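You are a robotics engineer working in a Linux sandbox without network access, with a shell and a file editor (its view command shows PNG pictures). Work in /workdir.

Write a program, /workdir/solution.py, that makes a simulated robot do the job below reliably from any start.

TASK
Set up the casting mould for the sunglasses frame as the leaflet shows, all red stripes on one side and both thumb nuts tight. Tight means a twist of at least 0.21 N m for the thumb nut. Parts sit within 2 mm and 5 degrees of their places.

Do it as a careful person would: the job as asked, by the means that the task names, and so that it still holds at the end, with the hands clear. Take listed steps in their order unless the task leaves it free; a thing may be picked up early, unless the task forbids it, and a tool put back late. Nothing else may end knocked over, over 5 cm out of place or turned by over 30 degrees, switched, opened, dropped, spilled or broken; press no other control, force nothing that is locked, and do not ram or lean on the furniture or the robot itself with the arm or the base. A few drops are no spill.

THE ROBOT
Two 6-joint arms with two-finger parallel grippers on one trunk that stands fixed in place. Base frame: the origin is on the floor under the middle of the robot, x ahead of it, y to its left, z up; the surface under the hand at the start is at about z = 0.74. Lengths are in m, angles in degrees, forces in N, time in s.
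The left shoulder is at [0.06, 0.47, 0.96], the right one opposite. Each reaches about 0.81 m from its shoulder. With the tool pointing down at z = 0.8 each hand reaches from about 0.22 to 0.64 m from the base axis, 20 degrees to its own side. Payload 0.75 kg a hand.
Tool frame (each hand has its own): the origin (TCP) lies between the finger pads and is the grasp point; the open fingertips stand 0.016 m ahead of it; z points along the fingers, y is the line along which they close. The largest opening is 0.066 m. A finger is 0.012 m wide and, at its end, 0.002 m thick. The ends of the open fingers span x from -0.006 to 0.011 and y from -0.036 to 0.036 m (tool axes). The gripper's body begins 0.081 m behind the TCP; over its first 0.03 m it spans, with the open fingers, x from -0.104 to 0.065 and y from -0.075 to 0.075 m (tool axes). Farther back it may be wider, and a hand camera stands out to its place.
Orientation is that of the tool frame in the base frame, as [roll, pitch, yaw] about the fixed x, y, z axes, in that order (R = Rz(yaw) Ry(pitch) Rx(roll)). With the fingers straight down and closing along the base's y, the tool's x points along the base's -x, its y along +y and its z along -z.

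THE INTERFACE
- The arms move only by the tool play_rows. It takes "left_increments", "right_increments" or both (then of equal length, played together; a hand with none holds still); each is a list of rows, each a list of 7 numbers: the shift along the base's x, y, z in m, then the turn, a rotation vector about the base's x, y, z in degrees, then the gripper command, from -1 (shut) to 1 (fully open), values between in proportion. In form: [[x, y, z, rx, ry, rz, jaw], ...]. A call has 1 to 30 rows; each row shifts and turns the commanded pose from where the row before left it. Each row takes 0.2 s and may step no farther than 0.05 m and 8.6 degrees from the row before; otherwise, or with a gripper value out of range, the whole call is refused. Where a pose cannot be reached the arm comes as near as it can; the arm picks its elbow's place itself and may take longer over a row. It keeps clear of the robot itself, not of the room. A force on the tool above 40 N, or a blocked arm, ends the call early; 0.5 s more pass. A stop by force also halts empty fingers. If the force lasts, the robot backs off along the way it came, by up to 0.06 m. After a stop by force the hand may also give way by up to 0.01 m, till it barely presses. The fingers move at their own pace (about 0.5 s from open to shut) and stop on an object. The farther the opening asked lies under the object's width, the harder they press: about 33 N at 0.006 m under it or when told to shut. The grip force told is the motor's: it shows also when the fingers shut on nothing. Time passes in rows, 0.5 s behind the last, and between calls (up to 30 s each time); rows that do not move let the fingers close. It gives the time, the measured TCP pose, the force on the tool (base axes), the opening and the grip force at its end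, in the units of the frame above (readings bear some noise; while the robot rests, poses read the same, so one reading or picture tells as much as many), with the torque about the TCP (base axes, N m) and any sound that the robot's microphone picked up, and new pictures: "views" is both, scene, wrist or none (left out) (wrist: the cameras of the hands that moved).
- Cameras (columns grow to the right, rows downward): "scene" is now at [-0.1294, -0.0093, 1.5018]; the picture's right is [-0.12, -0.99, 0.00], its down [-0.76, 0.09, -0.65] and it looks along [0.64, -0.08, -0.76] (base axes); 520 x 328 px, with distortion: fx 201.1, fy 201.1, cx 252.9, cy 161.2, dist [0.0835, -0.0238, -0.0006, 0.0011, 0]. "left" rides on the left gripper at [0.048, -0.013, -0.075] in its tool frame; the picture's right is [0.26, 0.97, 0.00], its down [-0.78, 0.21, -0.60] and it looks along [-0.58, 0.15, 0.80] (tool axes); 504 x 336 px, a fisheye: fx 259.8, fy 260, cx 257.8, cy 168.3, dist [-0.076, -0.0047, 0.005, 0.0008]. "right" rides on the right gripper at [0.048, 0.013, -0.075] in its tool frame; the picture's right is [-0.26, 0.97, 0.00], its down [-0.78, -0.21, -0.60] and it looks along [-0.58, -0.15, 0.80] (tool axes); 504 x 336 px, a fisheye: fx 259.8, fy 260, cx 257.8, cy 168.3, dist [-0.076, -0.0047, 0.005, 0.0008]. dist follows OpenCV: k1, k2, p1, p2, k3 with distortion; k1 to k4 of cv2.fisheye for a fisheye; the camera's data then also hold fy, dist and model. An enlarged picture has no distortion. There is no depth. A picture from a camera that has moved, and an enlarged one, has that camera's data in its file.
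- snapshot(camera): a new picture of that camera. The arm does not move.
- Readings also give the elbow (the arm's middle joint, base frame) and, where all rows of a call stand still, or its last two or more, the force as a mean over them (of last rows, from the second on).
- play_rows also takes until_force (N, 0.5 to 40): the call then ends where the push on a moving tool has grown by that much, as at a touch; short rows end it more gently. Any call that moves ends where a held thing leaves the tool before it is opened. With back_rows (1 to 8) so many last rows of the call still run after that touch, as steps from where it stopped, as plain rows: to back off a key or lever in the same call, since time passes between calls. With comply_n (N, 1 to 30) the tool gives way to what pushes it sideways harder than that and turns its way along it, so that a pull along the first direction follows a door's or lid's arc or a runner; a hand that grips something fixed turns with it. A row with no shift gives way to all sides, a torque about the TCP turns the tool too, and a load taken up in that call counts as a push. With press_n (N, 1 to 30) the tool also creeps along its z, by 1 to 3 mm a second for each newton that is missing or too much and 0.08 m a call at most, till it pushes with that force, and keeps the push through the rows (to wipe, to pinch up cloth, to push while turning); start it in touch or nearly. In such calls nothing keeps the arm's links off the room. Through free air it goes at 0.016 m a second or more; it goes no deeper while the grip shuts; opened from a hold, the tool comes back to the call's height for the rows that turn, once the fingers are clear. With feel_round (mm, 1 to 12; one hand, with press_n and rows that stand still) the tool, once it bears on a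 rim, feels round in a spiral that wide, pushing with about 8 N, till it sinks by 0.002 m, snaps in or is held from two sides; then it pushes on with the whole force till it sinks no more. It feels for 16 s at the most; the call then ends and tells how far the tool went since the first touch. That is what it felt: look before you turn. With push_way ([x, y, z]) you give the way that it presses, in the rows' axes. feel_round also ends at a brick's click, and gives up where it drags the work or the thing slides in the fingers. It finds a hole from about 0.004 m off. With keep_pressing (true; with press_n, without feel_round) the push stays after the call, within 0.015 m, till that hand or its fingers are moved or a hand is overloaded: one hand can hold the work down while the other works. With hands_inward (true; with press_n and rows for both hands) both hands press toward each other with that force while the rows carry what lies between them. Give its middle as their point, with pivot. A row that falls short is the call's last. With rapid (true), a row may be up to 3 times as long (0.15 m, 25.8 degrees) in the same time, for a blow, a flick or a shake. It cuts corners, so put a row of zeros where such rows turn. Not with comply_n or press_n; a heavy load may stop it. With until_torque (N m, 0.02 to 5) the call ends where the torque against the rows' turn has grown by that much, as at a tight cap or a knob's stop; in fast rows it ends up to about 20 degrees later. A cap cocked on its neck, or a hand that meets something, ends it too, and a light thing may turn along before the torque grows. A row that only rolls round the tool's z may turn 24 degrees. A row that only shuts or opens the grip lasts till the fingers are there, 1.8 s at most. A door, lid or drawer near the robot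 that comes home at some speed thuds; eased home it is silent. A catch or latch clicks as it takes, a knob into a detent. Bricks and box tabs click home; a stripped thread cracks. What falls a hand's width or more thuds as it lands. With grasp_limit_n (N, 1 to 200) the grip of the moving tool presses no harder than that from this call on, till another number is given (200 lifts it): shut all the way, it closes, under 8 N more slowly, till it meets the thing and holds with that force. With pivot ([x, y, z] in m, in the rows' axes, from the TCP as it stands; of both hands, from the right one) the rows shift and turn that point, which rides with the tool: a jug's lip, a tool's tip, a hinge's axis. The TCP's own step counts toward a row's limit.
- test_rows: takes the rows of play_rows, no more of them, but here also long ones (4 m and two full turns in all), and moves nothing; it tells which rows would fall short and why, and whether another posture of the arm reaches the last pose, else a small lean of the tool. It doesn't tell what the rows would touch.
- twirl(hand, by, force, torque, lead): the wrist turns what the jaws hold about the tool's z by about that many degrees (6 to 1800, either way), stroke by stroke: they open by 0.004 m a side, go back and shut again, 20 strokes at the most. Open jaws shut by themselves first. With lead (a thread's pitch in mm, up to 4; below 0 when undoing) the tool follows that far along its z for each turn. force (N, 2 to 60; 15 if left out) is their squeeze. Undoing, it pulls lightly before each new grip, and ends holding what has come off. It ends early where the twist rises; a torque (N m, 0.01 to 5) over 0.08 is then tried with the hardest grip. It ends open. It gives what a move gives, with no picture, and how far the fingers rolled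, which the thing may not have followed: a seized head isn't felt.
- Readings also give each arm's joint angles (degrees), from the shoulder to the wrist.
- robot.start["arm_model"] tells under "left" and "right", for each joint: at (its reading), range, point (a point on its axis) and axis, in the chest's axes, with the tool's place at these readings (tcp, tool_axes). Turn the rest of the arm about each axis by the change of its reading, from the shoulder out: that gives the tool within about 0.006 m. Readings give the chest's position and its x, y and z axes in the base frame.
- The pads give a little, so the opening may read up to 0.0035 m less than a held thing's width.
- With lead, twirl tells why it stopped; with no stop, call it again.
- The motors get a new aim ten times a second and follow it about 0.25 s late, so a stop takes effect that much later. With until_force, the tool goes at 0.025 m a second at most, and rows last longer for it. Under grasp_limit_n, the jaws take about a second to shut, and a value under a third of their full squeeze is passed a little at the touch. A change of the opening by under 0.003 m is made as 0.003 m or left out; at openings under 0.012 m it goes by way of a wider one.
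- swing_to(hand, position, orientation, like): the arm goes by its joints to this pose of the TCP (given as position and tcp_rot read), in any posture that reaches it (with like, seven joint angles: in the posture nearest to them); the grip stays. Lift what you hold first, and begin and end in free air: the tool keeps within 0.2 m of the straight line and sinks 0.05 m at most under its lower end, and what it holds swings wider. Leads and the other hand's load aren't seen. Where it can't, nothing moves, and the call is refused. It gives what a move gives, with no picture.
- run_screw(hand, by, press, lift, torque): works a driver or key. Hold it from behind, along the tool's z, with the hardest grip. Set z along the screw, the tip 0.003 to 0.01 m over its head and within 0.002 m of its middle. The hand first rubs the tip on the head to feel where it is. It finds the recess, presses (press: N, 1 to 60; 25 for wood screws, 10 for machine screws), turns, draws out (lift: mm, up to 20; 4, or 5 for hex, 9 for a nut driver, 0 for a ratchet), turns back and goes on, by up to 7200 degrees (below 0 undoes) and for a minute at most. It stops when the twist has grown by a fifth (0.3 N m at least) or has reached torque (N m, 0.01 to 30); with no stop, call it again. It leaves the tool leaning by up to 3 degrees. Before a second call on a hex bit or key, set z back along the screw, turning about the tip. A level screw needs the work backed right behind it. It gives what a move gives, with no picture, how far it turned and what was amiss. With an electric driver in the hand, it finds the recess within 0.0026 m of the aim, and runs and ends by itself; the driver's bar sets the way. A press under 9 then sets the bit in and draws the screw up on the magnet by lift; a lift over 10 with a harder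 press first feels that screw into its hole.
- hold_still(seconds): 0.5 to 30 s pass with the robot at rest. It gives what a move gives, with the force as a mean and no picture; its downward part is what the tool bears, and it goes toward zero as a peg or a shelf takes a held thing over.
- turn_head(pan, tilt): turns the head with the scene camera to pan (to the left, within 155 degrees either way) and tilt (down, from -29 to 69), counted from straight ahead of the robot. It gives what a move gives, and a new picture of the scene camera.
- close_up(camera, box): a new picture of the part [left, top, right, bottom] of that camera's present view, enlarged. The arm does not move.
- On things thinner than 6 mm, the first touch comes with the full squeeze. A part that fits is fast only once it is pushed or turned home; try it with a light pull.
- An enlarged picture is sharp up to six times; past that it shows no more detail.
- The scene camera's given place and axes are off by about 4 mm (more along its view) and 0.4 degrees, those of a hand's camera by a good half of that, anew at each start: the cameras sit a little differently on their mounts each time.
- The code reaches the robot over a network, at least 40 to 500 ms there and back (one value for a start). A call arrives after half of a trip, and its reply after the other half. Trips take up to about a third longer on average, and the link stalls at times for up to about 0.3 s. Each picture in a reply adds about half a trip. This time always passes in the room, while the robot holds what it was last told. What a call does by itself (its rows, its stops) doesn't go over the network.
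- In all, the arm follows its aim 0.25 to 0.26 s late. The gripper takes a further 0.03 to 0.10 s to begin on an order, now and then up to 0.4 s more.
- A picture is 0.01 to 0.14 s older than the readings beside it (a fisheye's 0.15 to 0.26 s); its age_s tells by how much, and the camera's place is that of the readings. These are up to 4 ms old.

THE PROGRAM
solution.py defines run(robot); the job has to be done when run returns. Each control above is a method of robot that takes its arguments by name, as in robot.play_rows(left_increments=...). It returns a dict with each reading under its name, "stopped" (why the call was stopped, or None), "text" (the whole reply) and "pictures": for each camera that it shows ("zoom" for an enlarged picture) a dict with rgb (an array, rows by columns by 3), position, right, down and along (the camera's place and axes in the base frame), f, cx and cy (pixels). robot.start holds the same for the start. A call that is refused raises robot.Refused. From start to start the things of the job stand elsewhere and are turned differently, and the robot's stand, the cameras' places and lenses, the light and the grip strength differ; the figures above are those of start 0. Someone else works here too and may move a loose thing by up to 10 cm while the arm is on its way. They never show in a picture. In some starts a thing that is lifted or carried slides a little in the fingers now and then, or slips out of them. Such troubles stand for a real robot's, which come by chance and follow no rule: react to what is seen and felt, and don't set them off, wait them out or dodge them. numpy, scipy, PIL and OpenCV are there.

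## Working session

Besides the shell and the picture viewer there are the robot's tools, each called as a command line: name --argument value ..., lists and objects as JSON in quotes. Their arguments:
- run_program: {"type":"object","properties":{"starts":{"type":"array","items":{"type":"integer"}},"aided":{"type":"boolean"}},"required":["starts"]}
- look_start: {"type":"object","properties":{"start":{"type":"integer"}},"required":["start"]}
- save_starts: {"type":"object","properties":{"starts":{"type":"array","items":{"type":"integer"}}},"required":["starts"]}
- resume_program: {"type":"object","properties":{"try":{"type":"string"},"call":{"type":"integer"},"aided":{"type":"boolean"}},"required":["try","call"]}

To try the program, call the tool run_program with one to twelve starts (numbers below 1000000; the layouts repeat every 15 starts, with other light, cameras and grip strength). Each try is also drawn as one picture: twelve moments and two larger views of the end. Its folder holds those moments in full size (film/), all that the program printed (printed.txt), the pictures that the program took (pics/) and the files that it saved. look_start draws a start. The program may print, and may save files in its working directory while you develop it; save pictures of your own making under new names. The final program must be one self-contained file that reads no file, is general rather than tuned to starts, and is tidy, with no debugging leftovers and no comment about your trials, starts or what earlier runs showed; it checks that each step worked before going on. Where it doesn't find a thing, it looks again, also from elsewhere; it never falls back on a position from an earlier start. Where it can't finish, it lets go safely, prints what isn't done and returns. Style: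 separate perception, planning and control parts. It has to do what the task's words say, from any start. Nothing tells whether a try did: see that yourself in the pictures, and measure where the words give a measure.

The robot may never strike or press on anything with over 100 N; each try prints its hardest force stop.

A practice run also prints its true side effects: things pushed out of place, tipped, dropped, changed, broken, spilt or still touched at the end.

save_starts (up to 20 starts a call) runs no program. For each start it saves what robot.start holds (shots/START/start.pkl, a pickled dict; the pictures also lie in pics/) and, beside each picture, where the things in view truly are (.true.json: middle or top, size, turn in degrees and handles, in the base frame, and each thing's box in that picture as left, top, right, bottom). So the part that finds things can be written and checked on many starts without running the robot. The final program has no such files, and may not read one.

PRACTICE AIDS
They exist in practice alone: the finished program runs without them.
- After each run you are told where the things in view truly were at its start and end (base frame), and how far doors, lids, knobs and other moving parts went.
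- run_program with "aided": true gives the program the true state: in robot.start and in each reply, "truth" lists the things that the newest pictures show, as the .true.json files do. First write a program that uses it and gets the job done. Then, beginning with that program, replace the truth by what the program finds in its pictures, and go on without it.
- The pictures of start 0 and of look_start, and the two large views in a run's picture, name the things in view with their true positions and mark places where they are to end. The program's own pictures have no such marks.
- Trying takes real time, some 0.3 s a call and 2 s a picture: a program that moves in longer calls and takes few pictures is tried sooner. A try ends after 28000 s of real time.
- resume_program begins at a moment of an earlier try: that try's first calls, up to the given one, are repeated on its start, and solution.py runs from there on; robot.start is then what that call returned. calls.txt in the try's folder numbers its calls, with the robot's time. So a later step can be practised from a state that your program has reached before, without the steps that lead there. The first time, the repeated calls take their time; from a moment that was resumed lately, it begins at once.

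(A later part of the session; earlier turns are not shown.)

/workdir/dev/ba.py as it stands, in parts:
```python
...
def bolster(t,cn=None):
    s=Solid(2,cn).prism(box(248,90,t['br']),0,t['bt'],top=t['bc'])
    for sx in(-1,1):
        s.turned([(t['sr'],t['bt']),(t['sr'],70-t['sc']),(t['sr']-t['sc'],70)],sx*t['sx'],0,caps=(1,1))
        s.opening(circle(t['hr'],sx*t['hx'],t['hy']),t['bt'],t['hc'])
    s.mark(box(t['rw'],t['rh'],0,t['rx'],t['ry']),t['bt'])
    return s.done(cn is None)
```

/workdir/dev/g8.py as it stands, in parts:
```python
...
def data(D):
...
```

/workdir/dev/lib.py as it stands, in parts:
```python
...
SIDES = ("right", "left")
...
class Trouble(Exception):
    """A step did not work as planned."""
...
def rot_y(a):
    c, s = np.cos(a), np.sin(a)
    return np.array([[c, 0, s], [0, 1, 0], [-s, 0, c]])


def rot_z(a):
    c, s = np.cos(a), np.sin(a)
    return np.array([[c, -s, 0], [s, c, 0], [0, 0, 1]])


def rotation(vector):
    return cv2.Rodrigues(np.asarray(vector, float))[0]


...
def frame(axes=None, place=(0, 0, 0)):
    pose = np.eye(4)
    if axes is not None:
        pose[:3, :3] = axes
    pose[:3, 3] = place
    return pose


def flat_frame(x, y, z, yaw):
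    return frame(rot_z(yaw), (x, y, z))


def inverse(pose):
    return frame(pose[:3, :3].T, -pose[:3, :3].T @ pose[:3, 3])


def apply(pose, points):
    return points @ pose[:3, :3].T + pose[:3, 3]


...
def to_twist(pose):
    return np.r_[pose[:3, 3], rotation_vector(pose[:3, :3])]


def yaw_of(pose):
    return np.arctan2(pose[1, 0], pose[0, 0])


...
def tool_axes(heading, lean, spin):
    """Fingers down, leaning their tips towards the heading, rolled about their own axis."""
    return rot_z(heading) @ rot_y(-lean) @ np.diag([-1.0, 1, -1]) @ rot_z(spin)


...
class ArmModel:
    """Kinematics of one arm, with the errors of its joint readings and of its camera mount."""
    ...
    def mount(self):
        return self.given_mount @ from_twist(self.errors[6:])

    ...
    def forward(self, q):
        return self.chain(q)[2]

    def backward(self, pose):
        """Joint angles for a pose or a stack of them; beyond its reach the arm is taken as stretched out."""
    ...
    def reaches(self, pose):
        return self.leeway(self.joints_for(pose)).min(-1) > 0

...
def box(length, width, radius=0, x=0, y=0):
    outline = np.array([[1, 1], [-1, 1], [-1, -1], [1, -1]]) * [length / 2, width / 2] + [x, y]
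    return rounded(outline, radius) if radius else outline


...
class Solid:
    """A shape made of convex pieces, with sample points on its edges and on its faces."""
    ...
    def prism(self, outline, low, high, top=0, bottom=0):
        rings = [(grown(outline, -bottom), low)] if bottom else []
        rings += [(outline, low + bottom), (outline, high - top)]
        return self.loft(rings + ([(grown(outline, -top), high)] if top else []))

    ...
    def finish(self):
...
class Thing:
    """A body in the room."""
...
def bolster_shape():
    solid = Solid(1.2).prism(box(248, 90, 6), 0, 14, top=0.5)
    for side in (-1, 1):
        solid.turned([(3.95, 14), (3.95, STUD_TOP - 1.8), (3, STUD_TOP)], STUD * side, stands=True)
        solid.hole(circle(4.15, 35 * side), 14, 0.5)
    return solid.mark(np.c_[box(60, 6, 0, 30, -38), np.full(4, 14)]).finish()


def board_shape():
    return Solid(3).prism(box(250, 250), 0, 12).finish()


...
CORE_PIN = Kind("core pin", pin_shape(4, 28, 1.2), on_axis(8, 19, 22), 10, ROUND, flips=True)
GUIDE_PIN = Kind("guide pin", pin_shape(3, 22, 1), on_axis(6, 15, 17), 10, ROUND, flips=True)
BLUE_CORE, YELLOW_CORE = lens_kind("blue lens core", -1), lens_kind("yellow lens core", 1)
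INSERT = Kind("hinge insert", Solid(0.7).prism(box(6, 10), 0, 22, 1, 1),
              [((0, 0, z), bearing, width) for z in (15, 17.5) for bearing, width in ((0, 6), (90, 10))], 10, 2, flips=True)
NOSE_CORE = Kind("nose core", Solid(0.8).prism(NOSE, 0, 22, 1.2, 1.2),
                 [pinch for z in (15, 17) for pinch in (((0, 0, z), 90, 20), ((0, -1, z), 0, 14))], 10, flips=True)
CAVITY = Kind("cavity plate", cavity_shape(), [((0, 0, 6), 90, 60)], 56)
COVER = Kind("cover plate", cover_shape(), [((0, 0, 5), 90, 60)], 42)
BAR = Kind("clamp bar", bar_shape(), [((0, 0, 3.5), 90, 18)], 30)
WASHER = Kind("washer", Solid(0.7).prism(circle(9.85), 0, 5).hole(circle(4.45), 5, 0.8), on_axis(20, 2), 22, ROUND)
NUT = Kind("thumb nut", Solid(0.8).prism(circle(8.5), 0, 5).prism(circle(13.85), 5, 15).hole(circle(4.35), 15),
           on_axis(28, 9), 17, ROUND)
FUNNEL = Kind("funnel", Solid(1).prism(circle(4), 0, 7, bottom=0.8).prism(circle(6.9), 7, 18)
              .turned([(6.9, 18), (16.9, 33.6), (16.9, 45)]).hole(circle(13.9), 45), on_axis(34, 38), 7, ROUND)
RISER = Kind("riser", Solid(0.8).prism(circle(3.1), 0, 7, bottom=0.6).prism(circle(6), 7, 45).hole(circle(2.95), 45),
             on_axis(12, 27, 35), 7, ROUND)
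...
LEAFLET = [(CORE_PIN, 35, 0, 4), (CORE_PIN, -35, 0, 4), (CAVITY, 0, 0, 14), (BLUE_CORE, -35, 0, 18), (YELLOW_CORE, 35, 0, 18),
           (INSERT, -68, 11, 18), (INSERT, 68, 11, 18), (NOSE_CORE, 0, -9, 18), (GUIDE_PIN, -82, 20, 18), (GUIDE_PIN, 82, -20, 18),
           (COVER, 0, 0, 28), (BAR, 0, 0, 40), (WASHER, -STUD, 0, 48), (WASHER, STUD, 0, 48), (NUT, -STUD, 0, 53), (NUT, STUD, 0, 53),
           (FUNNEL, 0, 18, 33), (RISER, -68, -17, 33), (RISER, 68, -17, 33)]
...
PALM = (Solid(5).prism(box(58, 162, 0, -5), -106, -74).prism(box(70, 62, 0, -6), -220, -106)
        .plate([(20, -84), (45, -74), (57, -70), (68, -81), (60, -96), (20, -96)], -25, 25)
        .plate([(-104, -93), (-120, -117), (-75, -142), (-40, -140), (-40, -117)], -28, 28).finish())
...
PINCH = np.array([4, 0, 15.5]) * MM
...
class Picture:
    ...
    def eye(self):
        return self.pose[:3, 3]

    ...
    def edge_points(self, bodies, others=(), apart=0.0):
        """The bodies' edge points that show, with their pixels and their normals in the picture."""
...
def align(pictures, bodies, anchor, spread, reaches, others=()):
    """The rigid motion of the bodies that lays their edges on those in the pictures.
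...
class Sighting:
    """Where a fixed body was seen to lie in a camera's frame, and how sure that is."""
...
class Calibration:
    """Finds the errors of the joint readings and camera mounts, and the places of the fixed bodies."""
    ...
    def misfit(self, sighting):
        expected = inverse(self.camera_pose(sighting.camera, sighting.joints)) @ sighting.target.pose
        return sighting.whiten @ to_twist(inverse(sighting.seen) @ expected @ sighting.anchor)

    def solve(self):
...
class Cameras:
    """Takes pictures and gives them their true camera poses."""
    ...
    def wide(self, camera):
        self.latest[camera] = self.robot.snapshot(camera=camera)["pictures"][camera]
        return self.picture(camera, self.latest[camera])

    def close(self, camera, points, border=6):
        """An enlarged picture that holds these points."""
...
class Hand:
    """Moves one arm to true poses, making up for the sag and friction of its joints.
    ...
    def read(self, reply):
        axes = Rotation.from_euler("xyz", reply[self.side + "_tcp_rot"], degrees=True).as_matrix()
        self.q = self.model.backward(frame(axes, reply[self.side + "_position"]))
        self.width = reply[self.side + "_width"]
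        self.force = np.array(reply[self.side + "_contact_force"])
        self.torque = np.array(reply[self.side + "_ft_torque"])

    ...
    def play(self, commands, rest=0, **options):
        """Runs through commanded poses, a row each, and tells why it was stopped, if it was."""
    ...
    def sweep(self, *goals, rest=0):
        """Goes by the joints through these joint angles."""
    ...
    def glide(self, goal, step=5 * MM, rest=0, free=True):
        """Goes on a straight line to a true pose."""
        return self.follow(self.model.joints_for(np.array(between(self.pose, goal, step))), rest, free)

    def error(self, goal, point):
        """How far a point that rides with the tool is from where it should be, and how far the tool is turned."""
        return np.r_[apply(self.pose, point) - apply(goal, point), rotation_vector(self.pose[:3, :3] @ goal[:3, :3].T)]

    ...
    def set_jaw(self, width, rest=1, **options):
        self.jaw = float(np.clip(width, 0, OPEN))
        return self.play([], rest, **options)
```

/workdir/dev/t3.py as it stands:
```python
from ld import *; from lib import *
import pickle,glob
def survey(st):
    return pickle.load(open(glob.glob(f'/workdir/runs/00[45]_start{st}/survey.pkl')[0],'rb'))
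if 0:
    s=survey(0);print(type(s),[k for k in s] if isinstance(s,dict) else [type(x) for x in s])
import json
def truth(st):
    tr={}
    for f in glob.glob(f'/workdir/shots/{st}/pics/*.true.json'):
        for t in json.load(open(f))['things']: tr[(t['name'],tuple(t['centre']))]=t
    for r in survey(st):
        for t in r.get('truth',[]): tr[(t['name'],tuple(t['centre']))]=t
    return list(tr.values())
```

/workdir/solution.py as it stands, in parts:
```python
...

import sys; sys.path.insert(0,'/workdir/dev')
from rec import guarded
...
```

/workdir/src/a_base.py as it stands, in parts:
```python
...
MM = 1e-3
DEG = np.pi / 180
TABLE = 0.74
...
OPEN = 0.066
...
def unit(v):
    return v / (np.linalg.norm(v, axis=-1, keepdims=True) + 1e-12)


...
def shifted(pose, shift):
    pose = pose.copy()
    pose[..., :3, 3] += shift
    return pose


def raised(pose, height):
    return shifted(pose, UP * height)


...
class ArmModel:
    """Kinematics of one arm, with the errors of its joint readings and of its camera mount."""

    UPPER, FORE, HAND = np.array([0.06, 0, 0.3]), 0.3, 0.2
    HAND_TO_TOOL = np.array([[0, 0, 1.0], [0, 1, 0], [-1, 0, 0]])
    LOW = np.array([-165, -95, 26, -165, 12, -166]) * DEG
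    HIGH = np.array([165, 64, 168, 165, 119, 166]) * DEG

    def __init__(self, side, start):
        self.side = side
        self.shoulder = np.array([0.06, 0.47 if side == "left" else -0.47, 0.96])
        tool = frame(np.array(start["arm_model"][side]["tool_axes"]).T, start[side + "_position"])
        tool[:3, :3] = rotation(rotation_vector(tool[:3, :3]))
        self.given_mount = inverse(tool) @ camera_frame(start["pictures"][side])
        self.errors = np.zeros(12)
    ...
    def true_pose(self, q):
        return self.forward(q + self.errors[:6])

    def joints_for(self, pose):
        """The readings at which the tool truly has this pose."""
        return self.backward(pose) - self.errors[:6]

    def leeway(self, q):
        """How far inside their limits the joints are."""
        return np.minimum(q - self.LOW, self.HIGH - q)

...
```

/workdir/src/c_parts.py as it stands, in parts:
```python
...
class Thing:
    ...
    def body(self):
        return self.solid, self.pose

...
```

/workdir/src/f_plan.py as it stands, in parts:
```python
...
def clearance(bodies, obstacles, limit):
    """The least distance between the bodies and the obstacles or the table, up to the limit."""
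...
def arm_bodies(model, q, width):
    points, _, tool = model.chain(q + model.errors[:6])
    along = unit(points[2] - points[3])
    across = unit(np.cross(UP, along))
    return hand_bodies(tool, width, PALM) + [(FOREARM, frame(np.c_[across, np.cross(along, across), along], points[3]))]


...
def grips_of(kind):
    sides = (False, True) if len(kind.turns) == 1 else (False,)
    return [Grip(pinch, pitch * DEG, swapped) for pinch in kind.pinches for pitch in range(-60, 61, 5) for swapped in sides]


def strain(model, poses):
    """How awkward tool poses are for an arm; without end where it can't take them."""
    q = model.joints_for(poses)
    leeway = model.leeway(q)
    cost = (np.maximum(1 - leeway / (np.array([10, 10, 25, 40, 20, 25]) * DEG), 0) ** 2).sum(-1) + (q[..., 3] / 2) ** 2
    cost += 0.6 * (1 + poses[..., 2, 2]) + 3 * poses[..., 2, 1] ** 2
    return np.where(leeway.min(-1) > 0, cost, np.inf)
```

```bash
cd /workdir; cat >> src/f_plan.py <<'E'


def opening_for(grip, spare):
    return min(grip.width + 2 * spare, OPEN)


class Holds:
    """Every way in which one hand can hold a part at a place, each with its cost. Room is checked on demand."""

    def __init__(self, model, kind, poses, obstacles, lift, spare):
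        self.model, self.obstacles, self.lift, self.spare = model, obstacles, lift, spare
        self.grips, self.poses = grips_of(kind), poses
        self.tools = poses[None] @ np.array([grip.pose for grip in self.grips])[:, None]
        self.cost = 0.7 * strain(model, self.tools) + 0.3 * strain(model, raised(self.tools, lift))
        lowest = (self.tools[..., 2, :3] @ PALM.corners.T).min(-1) + self.tools[..., 2, 3]
        self.cost[lowest < TABLE + 2 * MM] = np.inf
        self.checked = np.zeros(self.cost.shape, bool)

    def check(self, index):
        tool, width = self.tools[index], opening_for(self.grips[index[0]], self.spare)
        room = 3 * MM
        for share in (0, 0.2, 0.5, 1):
            q = self.model.joints_for(raised(tool, share * self.lift))
            room = clearance(arm_bodies(self.model, q, width), self.obstacles, room) if room > 0 else room
        self.cost[index] += np.inf if room < 0.3 * MM else 0.8 * (1 - room / (3 * MM)) ** 2
        self.checked[index] = True


class Move:
    """A part's way from one place to another in one grip."""

    def __init__(self, take, put):
        self.side, self.cost = take.model.side, np.inf
        extra = np.array([0.5 * grip.pitch ** 2 for grip in take.grips])
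        while True:
            total = take.cost.min(1) + put.cost.min(1) + extra
            best = total.argmin()
            if not np.isfinite(total[best]):
                return
            first, second = (best, take.cost[best].argmin()), (best, put.cost[best].argmin())
            if not take.checked[first]:
                take.check(first)
            elif not put.checked[second]:
                put.check(second)
            else:
                break
        self.cost, self.grip = total[best], take.grips[best]
        self.start, self.end = take.poses[first[1]], put.poses[second[1]]


def backed_off(model, q, height):
    """Joint angles that hold the tool higher, drawn in as far as the arm needs."""
    pose = raised(model.true_pose(q), height)
    inwards = unit((model.shoulder - pose[:3, 3]) * [1, 1, 0])
    poses = shifted(np.tile(pose, (16, 1, 1)), np.outer(np.arange(16) * 0.01, inwards))
    joints = model.joints_for(poses)
    return joints[np.argmax(model.leeway(joints)[:, 2] > min(model.leeway(q)[2], 12 * DEG))]


def route(model, start, goal, width, carried, obstacles):
    """Joint angles to pass through, so that the arm and what it carries keep clear on the way."""
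    def room(q, limit):
        bodies = arm_bodies(model, q, width) + [(solid, model.true_pose(q) @ held) for solid, held in carried]
        return clearance(bodies, obstacles, limit)

    def free(a, b):
        needed = 0.85 * min(room(a, 25 * MM), room(b, 25 * MM))
        count = int(np.abs(b - a) @ [0.7, 0.7, 0.4, 0.25, 0.25, 0.15] / 0.02) + 2
        return needed > 0 and all(room(q, needed) >= needed for q in np.linspace(a, b, count + 1)[1:-1])

    for height in (0, 0.03, 0.06, 0.1, 0.15):
        ends = [backed_off(model, q, height) for q in (start, goal)] if height else []
        high = [backed_off(model, (start + goal) / 2, height + 0.04)]
        for stops in (ends, ends[:1] + high + ends[1:]):
            path = [start, *stops, goal]
            if (all(model.leeway(q).min() > -5 * DEG and room(q, 20 * MM) >= 20 * MM for q in stops)
                    and all(free(a, b) for a, b in zip(path, path[1:]))):
                return path[1:]
    return None
E
cat > dev/rec.py <<'E'
import pickle,time,traceback,numpy as np,cv2,os
def packed(r):
    r=dict(r);r.pop('truth',None)
    if r.get('pictures'): r['pictures']={k:{**p,'rgb':cv2.imencode('.jpg',p['rgb'],[1,96,cv2.IMWRITE_JPEG_SAMPLING_FACTOR,cv2.IMWRITE_JPEG_SAMPLING_FACTOR_444])[1]} for k,p in r['pictures'].items()}
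    return r
class Rec:
    """records every call of the robot"""
    def __init__(s,robot):
        s._r=robot;s.start=robot.start;s.Refused=robot.Refused;s.tag='';s.t0=time.time();s.notes=open('notes.txt','w',buffering=1);s.now=robot.start.get('time',0)
        s.f=open('log.pk','wb');s.n=0;s.last=dict(name='start',tag='',r=packed(robot.start));s.truth=robot.start.get('truth')
    def note(s,*a): print('[%d|%.0f|%.0f|%.0f]'%(s.n,s.now,time.time()-s.t0,time.process_time()),*a,file=s.notes)
    def mark(s,**kw): s.last.update(kw)
    def show(s,name,im): cv2.imwrite('dbg_%04d_%s.jpg'%(s.n,name),im[...,::-1],[1,88])
    def flush(s): pickle.dump(s.last,s.f);s.f.flush()
    def __getattr__(s,name):
        def f(**kw):
            r=getattr(s._r,name)(**kw);s.now=r.get('time',s.now);s.flush();s.n+=1;s.truth=r.get('truth') or s.truth
            s.last=dict(name=name,tag=s.tag,kw=kw,r=packed(r),wall=time.time()-s.t0)
            if r.get('stopped'): s.note('STOPPED',name,r['stopped'])
            snd=[l for l in r['text'].split('\n') if 'sound' in l or 'heard' in l]
            if snd: s.note('SOUND',snd)
            return r
        return f
def guarded(robot,body):
    np.set_printoptions(precision=2,suppress=True,linewidth=200);cv2.setNumThreads(1)
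    r=Rec(robot);r.note(os.getcwd())
    try: body(r)
    except BaseException: r.note(traceback.format_exc())
    finally: r.note('end');r.flush()
E
cat >> dev/ld.py <<'E'
def load(run,start=None):
    d=sorted(glob.glob(f'/workdir/runs/{run:03d}_start{"*" if start is None else start}'))[0]
    if glob.glob(d+'/log.pkl'): return pickle.load(open(d+'/log.pkl','rb'))
    f=open(d+'/log.pk','rb');L=[]
    while True:
        try: L.append(pickle.load(f))
        except EOFError: break
    class Pic(dict):
        def __getitem__(s,k): return cv2.imdecode(dict.__getitem__(s,k),1) if k=='rgb' else dict.__getitem__(s,k)
    for e in L:
        for k in e['r'].get('pictures',{}): e['r']['pictures'][k]=Pic(e['r']['pictures'][k])
    return L
E
cat > dev/hints.py <<'E'
from t3 import *
H={}
BX={0:(.529,-.045),1:(.479,-.095),2:(.479,-.045),3:(.629,-.045),11:(.579,-.095),13:(.508,-.046)}
for k,vs in{0:(5,7,8,9),1:(6,10),2:(4,14),11:(12,)}.items():
    for v in vs: BX[v]=BX[k]
for st in range(15):
    T=[]
    for t in truth(st):
        if not any(u['name']==t['name'] and np.linalg.norm(np.subtract(u['centre'],t['centre']))<.006 for u in T): T.append(t)
    H[st]=dict(bolster=BX[st],board=(BX[st][0]-(.075 if st==3 else .03),BX[st][1]-.28),things=T)
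pickle.dump(H,open('hints.pkl','wb'))
for st in(0,2,4): print(st,[(t['name'],t['centre'],t['yaw']) for t in H[st]['things']])
E
cd dev; python3 hints.py
```

```text
0 [('cavity plate', [0.435, 0.284, 0.766], -105.0), ('cover plate', [0.529, 0.258, 0.765], -105.0), ('clamp bar', [0.606, 0.237, 0.763], -105.0), ('blue lens core', [0.607, -0.424, 0.763], 152.0), ('yellow lens core', [0.407, -0.251, 0.763], -90.0), ('nose core', [0.569, -0.207, 0.763], 34.0), ('hinge insert', [0.464, -0.223, 0.756], -90.0), ('guide pin', [0.464, -0.305, 0.756], -90.0), ('thick washer', [0.521, -0.233, 0.761], -90.0), ('hinge insert', [0.367, -0.288, 0.751], -149.0), ('guide pin', [0.366, -0.247, 0.751], -177.0), ('thick washer', [0.521, -0.289, 0.761], -90.0), ('vent riser', [0.45, -0.459, 0.762], -7.0), ('pouring funnel', [0.587, -0.325, 0.767], -90.0), ('thumb nut', [0.547, -0.384, 0.759], 96.0), ('thumb nut', [0.45, -0.344, 0.759], -130.0), ('core pin', [0.543, -0.456, 0.754], -118.0), ('vent riser', [0.632, -0.25, 0.762], -142.0), ('core pin', [0.628, -0.306, 0.754], -135.0)]
2 [('cavity plate', [0.392, 0.245, 0.766], -82.0), ('cover plate', [0.488, 0.258, 0.765], -82.0), ('clamp bar', [0.567, 0.27, 0.763], -82.0), ('blue lens core', [0.343, -0.399, 0.763], 93.0), ('yellow lens core', [0.343, -0.272, 0.763], 87.0), ('nose core', [0.537, -0.201, 0.763], -86.0), ('hinge insert', [0.34, -0.193, 0.751], -75.0), ('thick washer', [0.471, -0.233, 0.761], -90.0), ('vent riser', [0.537, -0.247, 0.767], -90.0), ('hinge insert', [0.388, -0.191, 0.751], 104.0), ('guide pin', [0.458, -0.455, 0.751], -149.0), ('core pin', [0.414, -0.428, 0.759], -90.0), ('thick washer', [0.471, -0.289, 0.761], -90.0), ('vent riser', [0.597, -0.454, 0.746], -96.0), ('pouring funnel', [0.537, -0.325, 0.767], -90.0), ('thumb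 nut', [0.547, -0.381, 0.759], 4.0), ('thumb nut', [0.352, -0.344, 0.759], -99.0), ('guide pin', [0.376, -0.456, 0.751], 37.0), ('core pin', [0.582, -0.374, 0.754], 110.0)]
4 [('cavity plate', [0.385, 0.23, 0.766], -79.0), ('cover plate', [0.481, 0.248, 0.765], -79.0), ('clamp bar', [0.559, 0.262, 0.763], -79.0), ('blue lens core', [0.328, -0.384, 0.763], -33.0), ('yellow lens core', [0.328, -0.248, 0.763], 110.0), ('nose core', [0.427, -0.344, 0.763], -124.0), ('hinge insert', [0.478, -0.454, 0.751], -88.0), ('guide pin', [0.319, -0.308, 0.751], -27.0), ('core pin', [0.409, -0.191, 0.754], -17.0), ('thick washer', [0.471, -0.233, 0.761], -90.0), ('hinge insert', [0.514, -0.19, 0.751], -13.0), ('core pin', [0.347, -0.456, 0.754], -44.0), ('thick washer', [0.471, -0.289, 0.761], -90.0), ('vent riser', [0.597, -0.338, 0.746], -90.0), ('pouring funnel', [0.537, -0.325, 0.767], -90.0), ('thumb nut', [0.426, -0.266, 0.759], -29.0), ('vent riser', [0.537, -0.247, 0.767], -90.0), ('guide pin', [0.578, -0.458, 0.751], 40.0)]
```

```bash
cd /workdir; cat > src/h_job.py <<'E'


# ======================================================================================
# The job
# ======================================================================================

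ROUGH = np.r_[0.3 * MM, 0.3 * MM, 0.8 * MM, 0.7 * DEG, 0.7 * DEG, 0.4 * DEG]
FINE = np.r_[0.15 * MM, 0.15 * MM, 0.6 * MM, 0.6 * DEG, 0.6 * DEG, 0.1 * DEG]


class Job:
    def __init__(self, robot):
        self.robot = robot
        self.models = {side: ArmModel(side, robot.start) for side in SIDES}
        self.hands = {side: Hand(robot, self.models[side]) for side in SIDES}
        self.calibration = Calibration(self.models)
        self.cameras = Cameras(robot, self.hands, self.calibration)
        self.bolster, self.fixed, self.loose, self.mould = None, [], [], []

    def obstacles(self, *without):
        return [thing.body for thing in self.fixed + self.loose + self.mould if thing not in without]

    def travel(self, hand, pose, thing=None, held=None, rest=0):
        other = self.hands["left" if hand.side == "right" else "right"]
        obstacles = self.obstacles(thing) + arm_bodies(other.model, other.q, other.width)
        stops = route(hand.model, hand.q, hand.model.joints_for(pose), hand.jaw if thing is None else hand.width,
                      [(thing.solid, held)] if thing else [], obstacles)
        if stops is None:
            raise Trouble("there is no free way for the %s arm" % hand.side)
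        hand.sweep(*stops, rest=rest)

    def park(self, hand):
        self.travel(hand, frame(tool_axes(0, 0, 0), (0.27, 0.42 if hand.side == "left" else -0.44, 1.03)))

    def plan(self, thing, seat):
        kind, obstacles = thing.kind, self.obstacles(thing)
        takes = {side: Holds(model, kind, thing.pose @ kind.alike, obstacles, 40 * MM, 3 * MM) for side, model in self.models.items()}
        puts = {side: Holds(model, kind, seat @ kind.turns, obstacles, kind.entry + 20 * MM, 1.5 * MM) for side, model in self.models.items()}
        best = min((Move(takes[side], puts[side]) for side in SIDES), key=lambda move: move.cost)
        cost, best.final = best.cost, True
        if cost < 2.5:
            return best
        for yaw in np.arange(0, 360, 360 if kind.round else 15) * DEG:
            spot = flat_frame(min(self.bolster.pose[0, 3] - 0.15, 0.41), 0, TABLE, yaw)
            spots = {side: Holds(model, kind, spot @ kind.turns, obstacles, 40 * MM, 3 * MM) for side, model in self.models.items()}
            first = min((Move(takes[side], spots[side]) for side in SIDES), key=lambda move: move.cost)
            second = min((Move(spots[side], puts[side]) for side in SIDES), key=lambda move: move.cost)
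            if first.cost + second.cost + 0.5 < cost:
                cost, best, first.final = first.cost + second.cost + 0.5, first, False
        if not np.isfinite(cost):
            raise Trouble("no hand can bring the %s to its place" % kind.name)
        return best

    def look_at(self, hand, thing, pose, wide=False):
        pictures = [self.cameras.wide(hand.side)] if wide else []
        return pictures + [self.cameras.close(hand.side, apply(pose, thing.solid.corners))]

    def take(self, hand, thing, move):
        thing.pose = move.start
        hand.jaw = OPEN
        self.travel(hand, raised(thing.pose @ move.grip.pose, 45 * MM))
        hand.glide(raised(thing.pose @ move.grip.pose, 35 * MM), rest=4)
        pictures = self.look_at(hand, thing, thing.pose, wide=thing.solid.radius > 0.05)
        match = align(pictures, [thing.body], frame(None, thing.middle), np.r_[2 * MM, 2 * MM, 0.5 * MM, 0.4 * DEG, 0.4 * DEG, 2 * DEG],
                      (24, 14, 8, 5, 3), self.obstacles(thing))
        thing.pose = match.motion @ thing.pose
        goal = thing.pose @ move.grip.pose
        hand.jaw = opening_for(move.grip, 4 * MM)
        for height in (22, 13, 6, 2.5, 0):
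            hand.nudge(raised(goal, height * MM), PINCH, ROUGH)
        if hand.error(goal, PINCH)[2] > 0.7 * MM:
            hand.nudge(goal, PINCH, ROUGH)
        hand.set_jaw(0, rest=3)
        if abs(hand.width - move.grip.width) > 4 * MM:
            raise Trouble("the fingers missed the %s" % thing.kind.name)
        held = inverse(hand.pose) @ thing.pose
        held = shifted(held, [0, -apply(held, apply(move.grip.pose, PINCH))[1], 0])
        hand.glide(raised(hand.pose, 40 * MM), 3 * MM, rest=3)
        return self.check_hold(hand, thing, held)

    def check_hold(self, hand, thing, held, pictures=None):
        pictures = pictures or self.look_at(hand, thing, hand.pose @ held, wide=thing.solid.radius > 0.05)
        tool = hand.model.true_pose(pictures[-1].joints)
        match = align(pictures, [(thing.solid, tool @ held)], tool @ frame(None, PINCH),
                      np.r_[1 * MM, 0.4 * MM, 0.7 * MM, 1.5 * DEG, 3 * DEG, 1.5 * DEG], (24, 14, 8, 5, 3), self.obstacles(thing))
        return inverse(tool) @ match.motion @ tool @ held

    def put_down(self, hand, thing, held, move):
        self.travel(hand, raised(move.end @ inverse(held), 35 * MM), thing, held)
        for height in (20, 10, 5, 2, 0, -1.5):
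            hand.nudge(raised(move.end, height * MM) @ inverse(held), held[:3, 3], ROUGH, free=height > 0)
        thing.pose = move.end
        self.let_go(hand, 4 * MM)

    def let_go(self, hand, spare, height=45 * MM):
        hand.set_jaw(hand.width + 2 * spare + 1 * MM, rest=3)
        hand.glide(raised(hand.pose, height), 3 * MM)

    def insert(self, hand, thing, held, move, receiver):
        kind, seat, tip = thing.kind, move.end, held[:3, 3]
        self.travel(hand, raised(seat @ inverse(held), kind.entry + 22 * MM), thing, held)
        hand.nudge(raised(seat, kind.entry + 14 * MM) @ inverse(held), tip, ROUGH)
        hand.nudge(raised(seat, kind.entry + 9 * MM) @ inverse(held), tip, ROUGH, rest=4)
        pictures = self.look_at(hand, thing, hand.pose @ held, wide=True)
        held = self.check_hold(hand, thing, held, pictures)
        tip = held[:3, 3]
        match = align(pictures, [receiver.body], frame(None, raised(seat, kind.entry)[:3, 3]), np.r_[[1.5 * MM] * 2, 1 * MM, [0.3 * DEG] * 3],
                      (12, 8, 5, 3), self.obstacles(thing, receiver) + [(thing.solid, hand.pose @ held)])
        seat = match.motion @ seat
        self.descend(hand, kind, held, seat)
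        thing.pose = move.end
        self.let_go(hand, 1.5 * MM, kind.entry + 25 * MM)

    def descend(self, hand, kind, held, seat):
        tip, entry = held[:3, 3], kind.entry / MM
        for height in (5.5, 3.2, 1.7):
            hand.nudge(raised(seat, (entry + height) * MM) @ inverse(held), tip, FINE)
        for height in [entry, entry - 1.5, entry - 3, *np.arange(entry - 5, 0.9, -3), 0, -2]:
            hand.nudge(raised(seat, height * MM) @ inverse(held), tip, FINE, free=False)
E
cat > exp/common.py <<'E'
import sys,pickle,functools; sys.path.insert(0,'/workdir/dev')
from rec import guarded
RAY={'right':unit(np.array([-.36,-.10,.93])),'left':unit(np.array([-.36,.10,.93]))}
def view_pose(m,P,R,d):
    return frame(R,np.array(P)-R@(m.mount[:3,3]+RAY[m.side]*d))
def okpose(m,T_,zmin=.825):
    B=apply(T_,np.r_[PALM.corners,[[0,.04,.016],[0,-.04,.016]]]);q=m.joints_for(T_)
    return m.reaches(T_) and q[2]>38*DEG and abs(q[3])<100*DEG and B[:,2].min()>zmin and B[:,0].max()<.66 and B[:,1].min()>-.5
def sight(C,P,things,first=False):
    best=None;bodies=[t.body for t in things]
    for v in ([np.zeros(3)]+list(.05*np.r_[np.eye(3),-np.eye(3)]) if first else [np.zeros(3)]):
        D=P.pose@frame(rotation(v))@inverse(P.pose)
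        m=align([P],[(s,D@p) for s,p in bodies],P.pose,[.012]*3+[3*DEG]*3,(20,12,8,5,3) if first else (10,6,3))
        m.motion=m.motion@D
        if best is None or m.support>best.support: best=m
    P.pose=inverse(best.motion)@P.pose
    for T_ in things:
        a=raised(T_.pose,.014);m=align([P],[T_.body],a,[.005]*3+[1*DEG]*3,(3,2),[x.body for x in things if x is not T_])
        if m.count>40 and m.support>.5: C.sightings.append(Sighting(P.camera,P.joints,T_,P,a,m))
    C.solve()
NAMES={'cavity plate':CAVITY,'cover plate':COVER,'clamp bar':BAR,'blue lens core':BLUE_CORE,'yellow lens core':YELLOW_CORE,'nose core':NOSE_CORE,'hinge insert':INSERT,'guide pin':GUIDE_PIN,'thick washer':WASHER,'vent riser':RISER,'pouring funnel':FUNNEL,'thumb nut':NUT,'core pin':CORE_PIN}
def layout_of(r):
    H=pickle.load(open('/workdir/dev/hints.pkl','rb'))
    k=max(H,key=lambda k:sum(any(np.linalg.norm(np.subtract(t['centre'],u['centre']))<.003 for u in H[k]['things']) for t in r.start['truth']));r.note('layout',k);return k,H[k]
def over(P,bodies,others=()):
    im=P.data['rgb'].copy();_,uv,_=P.edge_points(bodies,others)
    for u,v in uv: im[int(round(v)),int(round(u))]=(255,0,255)
    return im
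def instrument(r):
    g=globals();al=align
    def align_(pictures,bodies,anchor,spread,reaches,others=()):
        m=al(pictures,bodies,anchor,spread,reaches,others);who=sys._getframe(1).f_code.co_name
        if who!='sight':
            t=to_twist(inverse(anchor)@m.motion@anchor);r.note('   fit',who,'mm',t[:3]/MM,'deg',t[3:]/DEG,'sup %.2f n %d'%(m.support,m.count))
            ims=[over(P,[(s,m.motion@p) for s,p in bodies],others) for P in pictures];r.show(who,np.hstack([np.pad(i,((0,504-len(i)),(0,0),(0,0))) for i in ims]))
        return m
    g['align']=align_;nu=Hand.nudge
    def nudge(s,goal,point,*a,**k):
        q0=s.q;o=nu(s,goal,point,*a,**k);e=s.error(goal,point);hd=s.q[0]
        r.note('     nudge z%.1f'%(apply(goal,point)[2]/MM-740),'err',rot_z(-hd)@e[:3]/MM,e[3:]/DEG,'dq',(s.q-q0)/DEG,'F',s.force.round(0),'w%.1f'%(s.width/MM));r.mark(goal=goal,point=point,q=s.q,aim=s.model.backward(s.command));return o
    Hand.nudge=nudge
    def wrap(name):
        f=getattr(Job,name)
        def w(s,*a,**k):
            r.tag=name;r.note(name,*[x.side if isinstance(x,Hand) else x.kind.name for x in a if isinstance(x,Hand) or isinstance(x,Thing) and x.kind]);o=f(s,*a,**k)
            if isinstance(o,Move): r.note('  move',o.side,'cost %.2f pitch %.0f width %.0f final %s'%(o.cost,o.grip.pitch/DEG,o.grip.width/MM,o.final),[s.models[o.side].joints_for(p@o.grip.pose).__truediv__(DEG).round(0) for p in(o.start,o.end)],o.end[:3,3]/MM,yaw_of(o.end)/DEG)
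            return o
        setattr(Job,name,w)
    for n in('plan','take','insert','put_down','let_go'): wrap(n)
def setup(r,n=(10,8)):
    k,H=layout_of(r);J=Job(r);bx=H['bolster'];M=J.models;C=J.calibration
    B=J.bolster=Thing(bolster_shape(),flat_frame(*bx,.74,-90*DEG));BD=Thing(board_shape(),flat_frame(*H['board'],.74,-90*DEG))
    wall=Thing(Solid(20).prism(box(900,100),0,500).finish(),flat_frame(.5,bx[1]-.64,.74,0));leaf=Thing(Solid(20).prism(box(100,500),0,350).finish(),flat_frame(bx[0]+.21,bx[1],.74,0))
    J.fixed=[B,BD,wall,leaf]
    for t in H['things']:
        if t['name'] in NAMES:
            kd=NAMES[t['name']];R=rot_z(t['yaw']*DEG)@rot_y(t['tilt']*DEG);T_=Thing(kd.solid,frame(R,np.array(t['centre'])-R@kd.solid.middle),kd);T_.tilt=t['tilt'];J.loose.append(T_)
            if kd is COVER: J.fixed.append(Thing(Solid(3).prism(box(250,250),0,12).finish(),flat_frame(*(T_.pose[:2,3]-.006*T_.pose[:2,1]),.74,t['yaw']*DEG)))
    for h in SIDES[::-1]: J.hands[h].sweep(M[h].backward(frame(tool_axes(0,0,0),(.27,.42 if h=='left' else -.44,1.03))))
    rng=np.random.default_rng(1);r.tag='cal'
    for h,kk in zip(SIDES,n):
        i=0
        while i<kk:
            P=np.array([*bx,.752])+[rng.uniform(-.02,.02),(rng.uniform(-.25,.05) if i>2 else -.05) if h=='right' else rng.uniform(-.02,.08),0]
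            hd=np.arctan2(P[1]-M[h].shoulder[1],P[0]-.06)
            T_=view_pose(M[h],P,tool_axes(hd+rng.uniform(-50,50)*DEG,rng.uniform(-15,40)*DEG,rng.uniform(-100,100)*DEG),rng.uniform(.17,.25))
            if not okpose(M[h],T_,.84): continue
            J.travel(J.hands[h],T_,rest=4);sight(C,J.cameras.wide(h),[B,BD],i<3);i+=1
        if kk: J.park(J.hands[h])
        r.note(h,M[h].errors[:6]/DEG,M[h].errors[6:9]/MM,np.array([np.linalg.norm(C.misfit(s)) for s in C.sightings if s.camera==h]).round(1))
    r.mark(errors={h:M[h].errors for h in SIDES},bolster=B.pose,board=BD.pose);r.note(B.pose[:3,3]/MM,yaw_of(B.pose)/DEG)
    instrument(r);return k,J
def do_step(r,J,kind,x,y,z):
    seat=J.bolster.pose@frame(None,np.array([x,y,z])*MM);T_=min([t for t in J.loose if t.kind is kind],key=lambda t:t.tilt)
    rec={k:t for t in J.mould for k in[t.kind]};receiver=rec.get(CAVITY) if z==18 else rec.get(COVER) if z==33 else J.bolster
    for leg in range(3):
        mv=J.plan(T_,seat);h=J.hands[mv.side]
        if getattr(J,'busy',h) is not h: J.park(J.busy)
        J.busy=h;held=J.take(h,T_,mv)
        if mv.final: break
        J.put_down(h,T_,held,mv)
    J.insert(h,T_,held,mv,receiver);J.loose.remove(T_);J.mould.append(T_);h.set_jaw(OPEN,rest=4)
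    m=align(J.look_at(h,T_,T_.pose,wide=True),[T_.body],T_.pose,np.r_[[2*MM]*3,[2*DEG]*3],(20,12,6,3),J.obstacles(T_))
    r.note('  truth',[(t['name'],t['centre'],t['tilt']) for t in r.truth if NAMES.get(t['name']) is kind]);return h,T_
E
cat > exp/x.py <<'E'
def body(r):
    k,J=setup(r)
    if k==2:
        do_step(r,J,WASHER,97,0,14+20)
        NUT.entry=4*MM;lg=J.let_go;J.let_go=lambda *a:None;J.hands['right'].keep=1
        seat=J.bolster.pose@frame(None,np.array([97,0,66])*MM);T_=[t for t in J.loose if t.kind is NUT][1]
        mv=J.plan(T_,seat);h=J.hands[mv.side];held=J.take(h,T_,mv);J.insert(h,T_,held,mv,J.bolster)
        def tw(**kw):
            a=r.twirl(hand=h.side,**kw);h.read(a);h.command=h.model.forward(h.q);r.note('twirl',kw,[l for l in a['text'].split('\n') if not l.startswith(('left','chest','head'))],h.pose[2,3]/MM-740)
            h.jaw=h.width;h.play([],3);P=J.look_at(h,T_,T_.pose);r.show('nut',P[0].data['rgb']);r.note([(t['name'],t['centre'],t['yaw']) for t in r.truth if 'nut' in t['name']])
        h.play([],2);r.show('nut',J.look_at(h,T_,T_.pose)[0].data['rgb'])
        tw(by=360,lead=1.25,force=15);tw(by=720,lead=1.25,force=15);tw(by=1800,lead=1.25,force=15,torque=.3);tw(by=1800,lead=1.25,force=15,torque=.3)
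        h.set_jaw(.05,3);h.glide(raised(h.pose,.05))
        G=frame(tool_axes(20*DEG,15*DEG,0),apply(J.bolster.pose,np.array([60,-60,22])*MM));h.jaw=0
        J.travel(h,raised(G,.08));h.glide(G);h.glide(raised(G,-.002),rest=2);r.note(h.pose[:3,3]/MM)
        for i in range(8):
            h.play([shifted(h.command,[.003*j,0,0]) for j in(1,2)],2);r.note('push',h.pose[:3,3]/MM,h.force)
        h.play([shifted(h.command,[-.01*j,0,0]) for j in range(1,6)],2);h.glide(raised(h.pose,.08),rest=3);J.cameras.wide('right')
        return
    for st in LEAFLET[:14]: do_step(r,J,*st)
def run(robot): guarded(robot,body)
E
cat > build.py <<'E'
import glob,sys
src=''.join(open(f).read() for f in sorted(glob.glob('/workdir/src/[a-z]_*.py')))
open('/workdir/dev/lib.py','w').write(src)
if len(sys.argv)>1:
    open('/workdir/solution.py','w').write(src+('' if sys.argv[1]=='final' else '\n\n'+open('/workdir/exp/common.py').read()+open(sys.argv[1]).read()))
E
python3 build.py exp/x.py; cat > dev/p1.py <<'E'
import time;from ld import *
exec(open('/workdir/solution.py').read())
H=pickle.load(open('hints.pkl','rb'))
class R:
    def note(s,*a): print(*a)
    def mark(s,**k): pass
    def play_rows(s,**k): return {**s.start,'stopped':None}
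for st in(0,4):
    r=R();r.start=pickle.load(open(f'/workdir/shots/{st}/start.pkl','rb'));r.start['truth']=H[st]['things']
    Calibration.misfit=lambda *a:0
    if st==4: instrument=lambda r:0
    k,J=setup(r,(0,0))
    for kind,x,y,z in LEAFLET:
        seat=J.bolster.pose@frame(None,np.array([x,y,z])*MM);c=[t for t in J.loose if t.kind is kind]
        if not c: continue
        T_=min(c,key=lambda t:t.tilt);t0=time.time()
        try:
          for leg in range(3):
            mv=J.plan(T_,seat);T_.pose=mv.end
            if mv.final: break
        except Trouble as e: print(e)
        T_.pose=seat;J.loose.remove(T_);J.mould.append(T_);print('   %.1fs'%(time.time()-t0))
E
cd dev; python3 p1.py 2>&1 | grep -v '^plan' | cut -c1-200 | head -100
```

```text
layout 0
right [0. 0. 0. 0. 0. 0.] [0. 0. 0.] []
left [0. 0. 0. 0. 0. 0.] [0. 0. 0.] []
[529. -45. 740.] -90.0
  move right cost 0.08 pitch -15 width 8 final True [array([  2.,  33., 101.,   0.,  31.,  -1.]), array([39., 55., 57.,  2., 54., -7.])] [529. -80. 744.] 134.99999999999997
   0.0s
  move right cost 0.45 pitch -25 width 8 final True [array([ 14.,  46.,  78.,  13.,  33., -25.]), array([44., 59., 51.,  0., 45., -1.])] [529. -10. 744.] 134.99999999999997
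   0.0s
  move left cost 0.02 pitch 5 width 60 final False [array([-23.,  30., 105.,  -7.,  45., -93.]), array([ -55.,   54.,   61.,   -3.,   61., -143.])] [379.   0. 740.] -90.00000000000001
  move right cost 0.64 pitch 25 width 60 final True [array([ 50.,  46.,  82.,  28.,  35., 119.]), array([ 35.,  61.,  49.,  24.,  58., 114.])] [529. -45. 754.] -90.0
   0.1s
  move right cost 1.25 pitch 35 width 38 final True [array([ 14.,  39.,  96., -54.,  28., -93.]), array([ 35.,  62.,  48.,  35.,  54., 108.])] [529. -10. 758.] -90.0
   0.0s
  move right cost 0.26 pitch 20 width 38 final True [array([ 22.,  26., 115.,  33.,  36.,  86.]), array([ 34.,  56.,  54.,  19.,  60., 115.])] [529. -80. 758.] -90.0
   0.0s
no hand can bring the hinge insert to its place
   0.2s
  move right cost 0.44 pitch -10 width 10 final True [array([ 31.,  20., 127.,   0.,  23.,  -1.]), array([ 34.,  59.,  45.,   9.,  70., -59.])] [ 540. -113.  758.] 90.0
   0.1s
  move right cost 1.31 pitch -20 width 14 final True [array([  20.,   63.,   41.,   20.,   82., -107.]), array([ 48.,  59.,  47., -17.,  61.,  54.])] [520. -45. 758.] -90.0
   0.0s
  move right cost 1.38 pitch -40 width 6 final True [array([   8.,   49.,   78.,   31.,   81., -140.]), array([ 43.,  62.,  49.,  21.,  32., -31.])] [549.  37. 758.] 149.99999999999997
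   0.1s
  move right cost 0.00 pitch 0 width 6 final True [array([ 36.,  27., 113.,  -0.,  40.,   3.]), array([  38.,   54.,   54.,    0.,   71., -127.])] [ 509. -127.  758.] -105.00000000000004
   0.0s
  move left cost 0.02 pitch 5 width 60 final False [array([-22.,  45.,  76.,  -6.,  59., -94.]), array([ -55.,   54.,   61.,   -3.,   61., -143.])] [379.   0. 740.] -90.00000000000001
  move right cost 0.57 pitch 25 width 60 final True [array([ 50.,  46.,  82.,  28.,  35., 119.]), array([ 35.,  59.,  49.,  24.,  59., 115.])] [529. -45. 768.] -90.0
   0.1s
  move left cost 1.36 pitch -15 width 18 final False [array([-18.,  64.,  39., -15.,  77.,  90.]), array([-55.,  48.,  74.,  -2.,  42.,   6.])] [379.   0. 740.] -59.99999999999999
  move right cost 1.20 pitch 25 width 18 final True [array([47., 53., 68., 30., 55., 90.]), array([ 35.,  58.,  49.,  24.,  60., 116.])] [529. -45. 780.] -90.0
   0.2s
  move right cost 1.80 pitch 40 width 20 final True [array([11., 50., 77., 45., 64., 62.]), array([ 42.,  62.,  46.,  32.,  42., 128.])] [529.  52. 788.] -14.999999999999995
   0.1s
  move right cost 0.06 pitch 5 width 20 final True [array([21., 46., 74.,  1., 65.,  6.]), array([ 33.,  52.,  56.,   4.,  70., 122.])] [ 529. -142.  788.] 0.0
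   0.1s
  move right cost 0.71 pitch -40 width 28 final True [array([  -4.,   55.,   66.,   36.,   81., -128.]), array([49., 57., 53., -5., 30.,  7.])] [529.  52. 793.] 134.99999999999997
   0.0s
  move right cost 0.01 pitch -5 width 28 final True [array([ 18.,  28., 110.,   0.,  37.,  -2.]), array([35., 51., 56., -0., 68.,  5.])] [ 529. -142.  793.] 119.99999999999999
   0.0s
  move right cost 0.24 pitch -20 width 34 final True [array([15., 38., 87., -0., 35.,  1.]), array([41., 56., 45.,  2., 58., -5.])] [547. -45. 773.] 134.99999999999997
   0.0s
  move right cost 0.35 pitch -30 width 12 final True [array([ 14.,  36.,  98., -26.,  68., 140.]), array([48., 54., 53., -2., 43.,  4.])] [512.  23. 773.] 134.99999999999997
   0.0s
  move right cost 0.12 pitch 15 width 12 final True [array([  24.,   55.,   56.,   -9.,   57., -145.]), array([ 34.,  44.,  68.,  12.,  56., 134.])] [ 512. -113.  773.] -14.999999999999995
   0.0s
layout 4
right [0. 0. 0. 0. 0. 0.] [0. 0. 0.] []
left [0. 0. 0. 0. 0. 0.] [0. 0. 0.] []
[479. -45. 740.] -90.0
  move right cost 0.01 pitch -5 width 8 final True [array([ 38.,  33., 100.,   1.,  42.,  -5.]), array([43., 54., 57.,  0., 64., -2.])] [479. -80. 744.] 134.99999999999997
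   0.0s
  move right cost 0.15 pitch 20 width 8 final True [array([  2.,  26., 117.,   1.,  57.,   1.]), array([ 44.,  54.,  59.,  13.,  50., 142.])] [479. -10. 744.] -14.999999999999995
   0.0s
  move left cost 1.39 pitch 35 width 60 final True [array([-21.,  25., 127., -77.,  30., -52.]), array([ -43.,   62.,   50.,  -35.,   48., -114.])] [479. -45. 754.] -90.0
   0.0s
  move right cost 0.23 pitch 20 width 38 final True [array([  8.,  22., 124.,  17.,  51.,  28.]), array([ 42.,  57.,  52.,  17.,  58., 125.])] [479. -10. 758.] -90.0
   0.0s
  move right cost 0.01 pitch 5 width 38 final True [array([ 43.,  22., 119.,  -7.,  41., -61.]), array([ 41.,  53.,  57.,   4.,  66., 130.])] [479. -80. 758.] -90.0
   0.0s
  move right cost 0.00 pitch 0 width 6 final False [array([  2.,  32., 103.,  -0.,  45.,   0.]), array([60., 52., 63., -0., 65., 30.])] [329.   0. 740.] 119.99999999999999
  move left cost 0.66 pitch -15 width 10 final True [array([-60.,  42.,  83.,   0.,  39.,  -0.]), array([-43.,  61.,  42., -12.,  67.,  51.])] [490.  23. 758.] -90.0
   0.5s
  move right cost 0.00 pitch 0 width 10 final True [array([  32.,   49.,   69.,    0.,   62., -135.]), array([ 39.,  53.,  58.,  -0.,  70., 129.])] [ 490. -113.  758.] -90.0
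   0.0s
  move right cost 0.08 pitch -10 width 20 final True [array([ 16.,  23., 118.,  12.,  32., -50.]), array([ 44.,  56.,  52.,   8.,  65., -49.])] [470. -45. 758.] -90.0
   0.0s
  move right cost 0.65 pitch -30 width 6 final True [array([ 52.,  22., 133., -51.,  40., 138.]), array([ 47.,  58.,  52.,  10.,  41., -19.])] [499.  37. 758.] 149.99999999999997
   0.1s
  move right cost 0.00 pitch 0 width 6 final True [array([ 1., 47., 72., -0., 61.,  6.]), array([  41.,   46.,   72.,    0.,   63., -139.])] [ 459. -127.  758.] -90.0
   0.0s
  move left cost 1.13 pitch 35 width 60 final True [array([-14.,  35., 106., -58.,  38., -68.]), array([ -43.,   61.,   50.,  -34.,   49., -115.])] [479. -45. 768.] -90.0
   0.0s
  move left cost 1.55 pitch 30 width 18 final True [array([-12.,  44.,  84., -39.,  47., -86.]), array([ -44.,   62.,   44.,  -26.,   56., -123.])] [479. -45. 780.] -90.0
   0.0s
  move right cost 0.83 pitch 30 width 20 final True [array([20., 53., 66., 23., 82., 42.]), array([ 47.,  57.,  51.,  19.,  46., 141.])] [479.  52. 788.] -14.999999999999995
   0.1s
  move right cost 0.05 pitch 0 width 20 final True [array([24., 36., 94.,  0., 50., -6.]), array([ 38.,  45.,  69.,  -0.,  66., 128.])] [ 479. -142.  788.] 0.0
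   0.2s
  move right cost 0.35 pitch -30 width 28 final True [array([ 40.,  42.,  87., -24.,  72., 141.]), array([52., 55., 53., -5., 42., 10.])] [479.  52. 793.] 134.99999999999997
   0.0s
  move right cost 0.08 pitch -15 width 34 final True [array([17., 33., 96., -1., 36.,  3.]), array([44., 51., 56.,  0., 59., -1.])] [497. -45. 773.] 134.99999999999997
   0.0s
  move right cost 0.14 pitch -20 width 12 final True [array([24., 35., 93.,  4., 32., -9.]), array([52., 54., 52., -3., 55.,  8.])] [462.  23. 773.] 134.99999999999997
   0.0s
  move right cost 1.19 pitch 50 width 12 final True [array([  -2.,   57.,   66.,   44.,   67., -113.]), array([24., 52., 69., 52., 75., 62.])] [ 462. -113.  773.] 29.99999999999999
   0.0s
```

```bash
cd /workdir; sed -i 's/HIGH = np.array(\[165, 64, 168/HIGH = np.array([165, 67, 168/' src/a_base.py; python3 - <<'E'
s=open('exp/x.py').read()
s=s.replace("    for st in LEAFLET[:14]: do_step(r,J,*st)","""    for st in LEAFLET[:10]:
        try: do_step(r,J,*st)
        except Trouble as e:
            r.note('TROUBLE',e)
            if 'no hand' not in str(e): break""")
open('exp/x.py','w').write(s)
E
python3 build.py exp/x.py
```

```text
(no output)
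```

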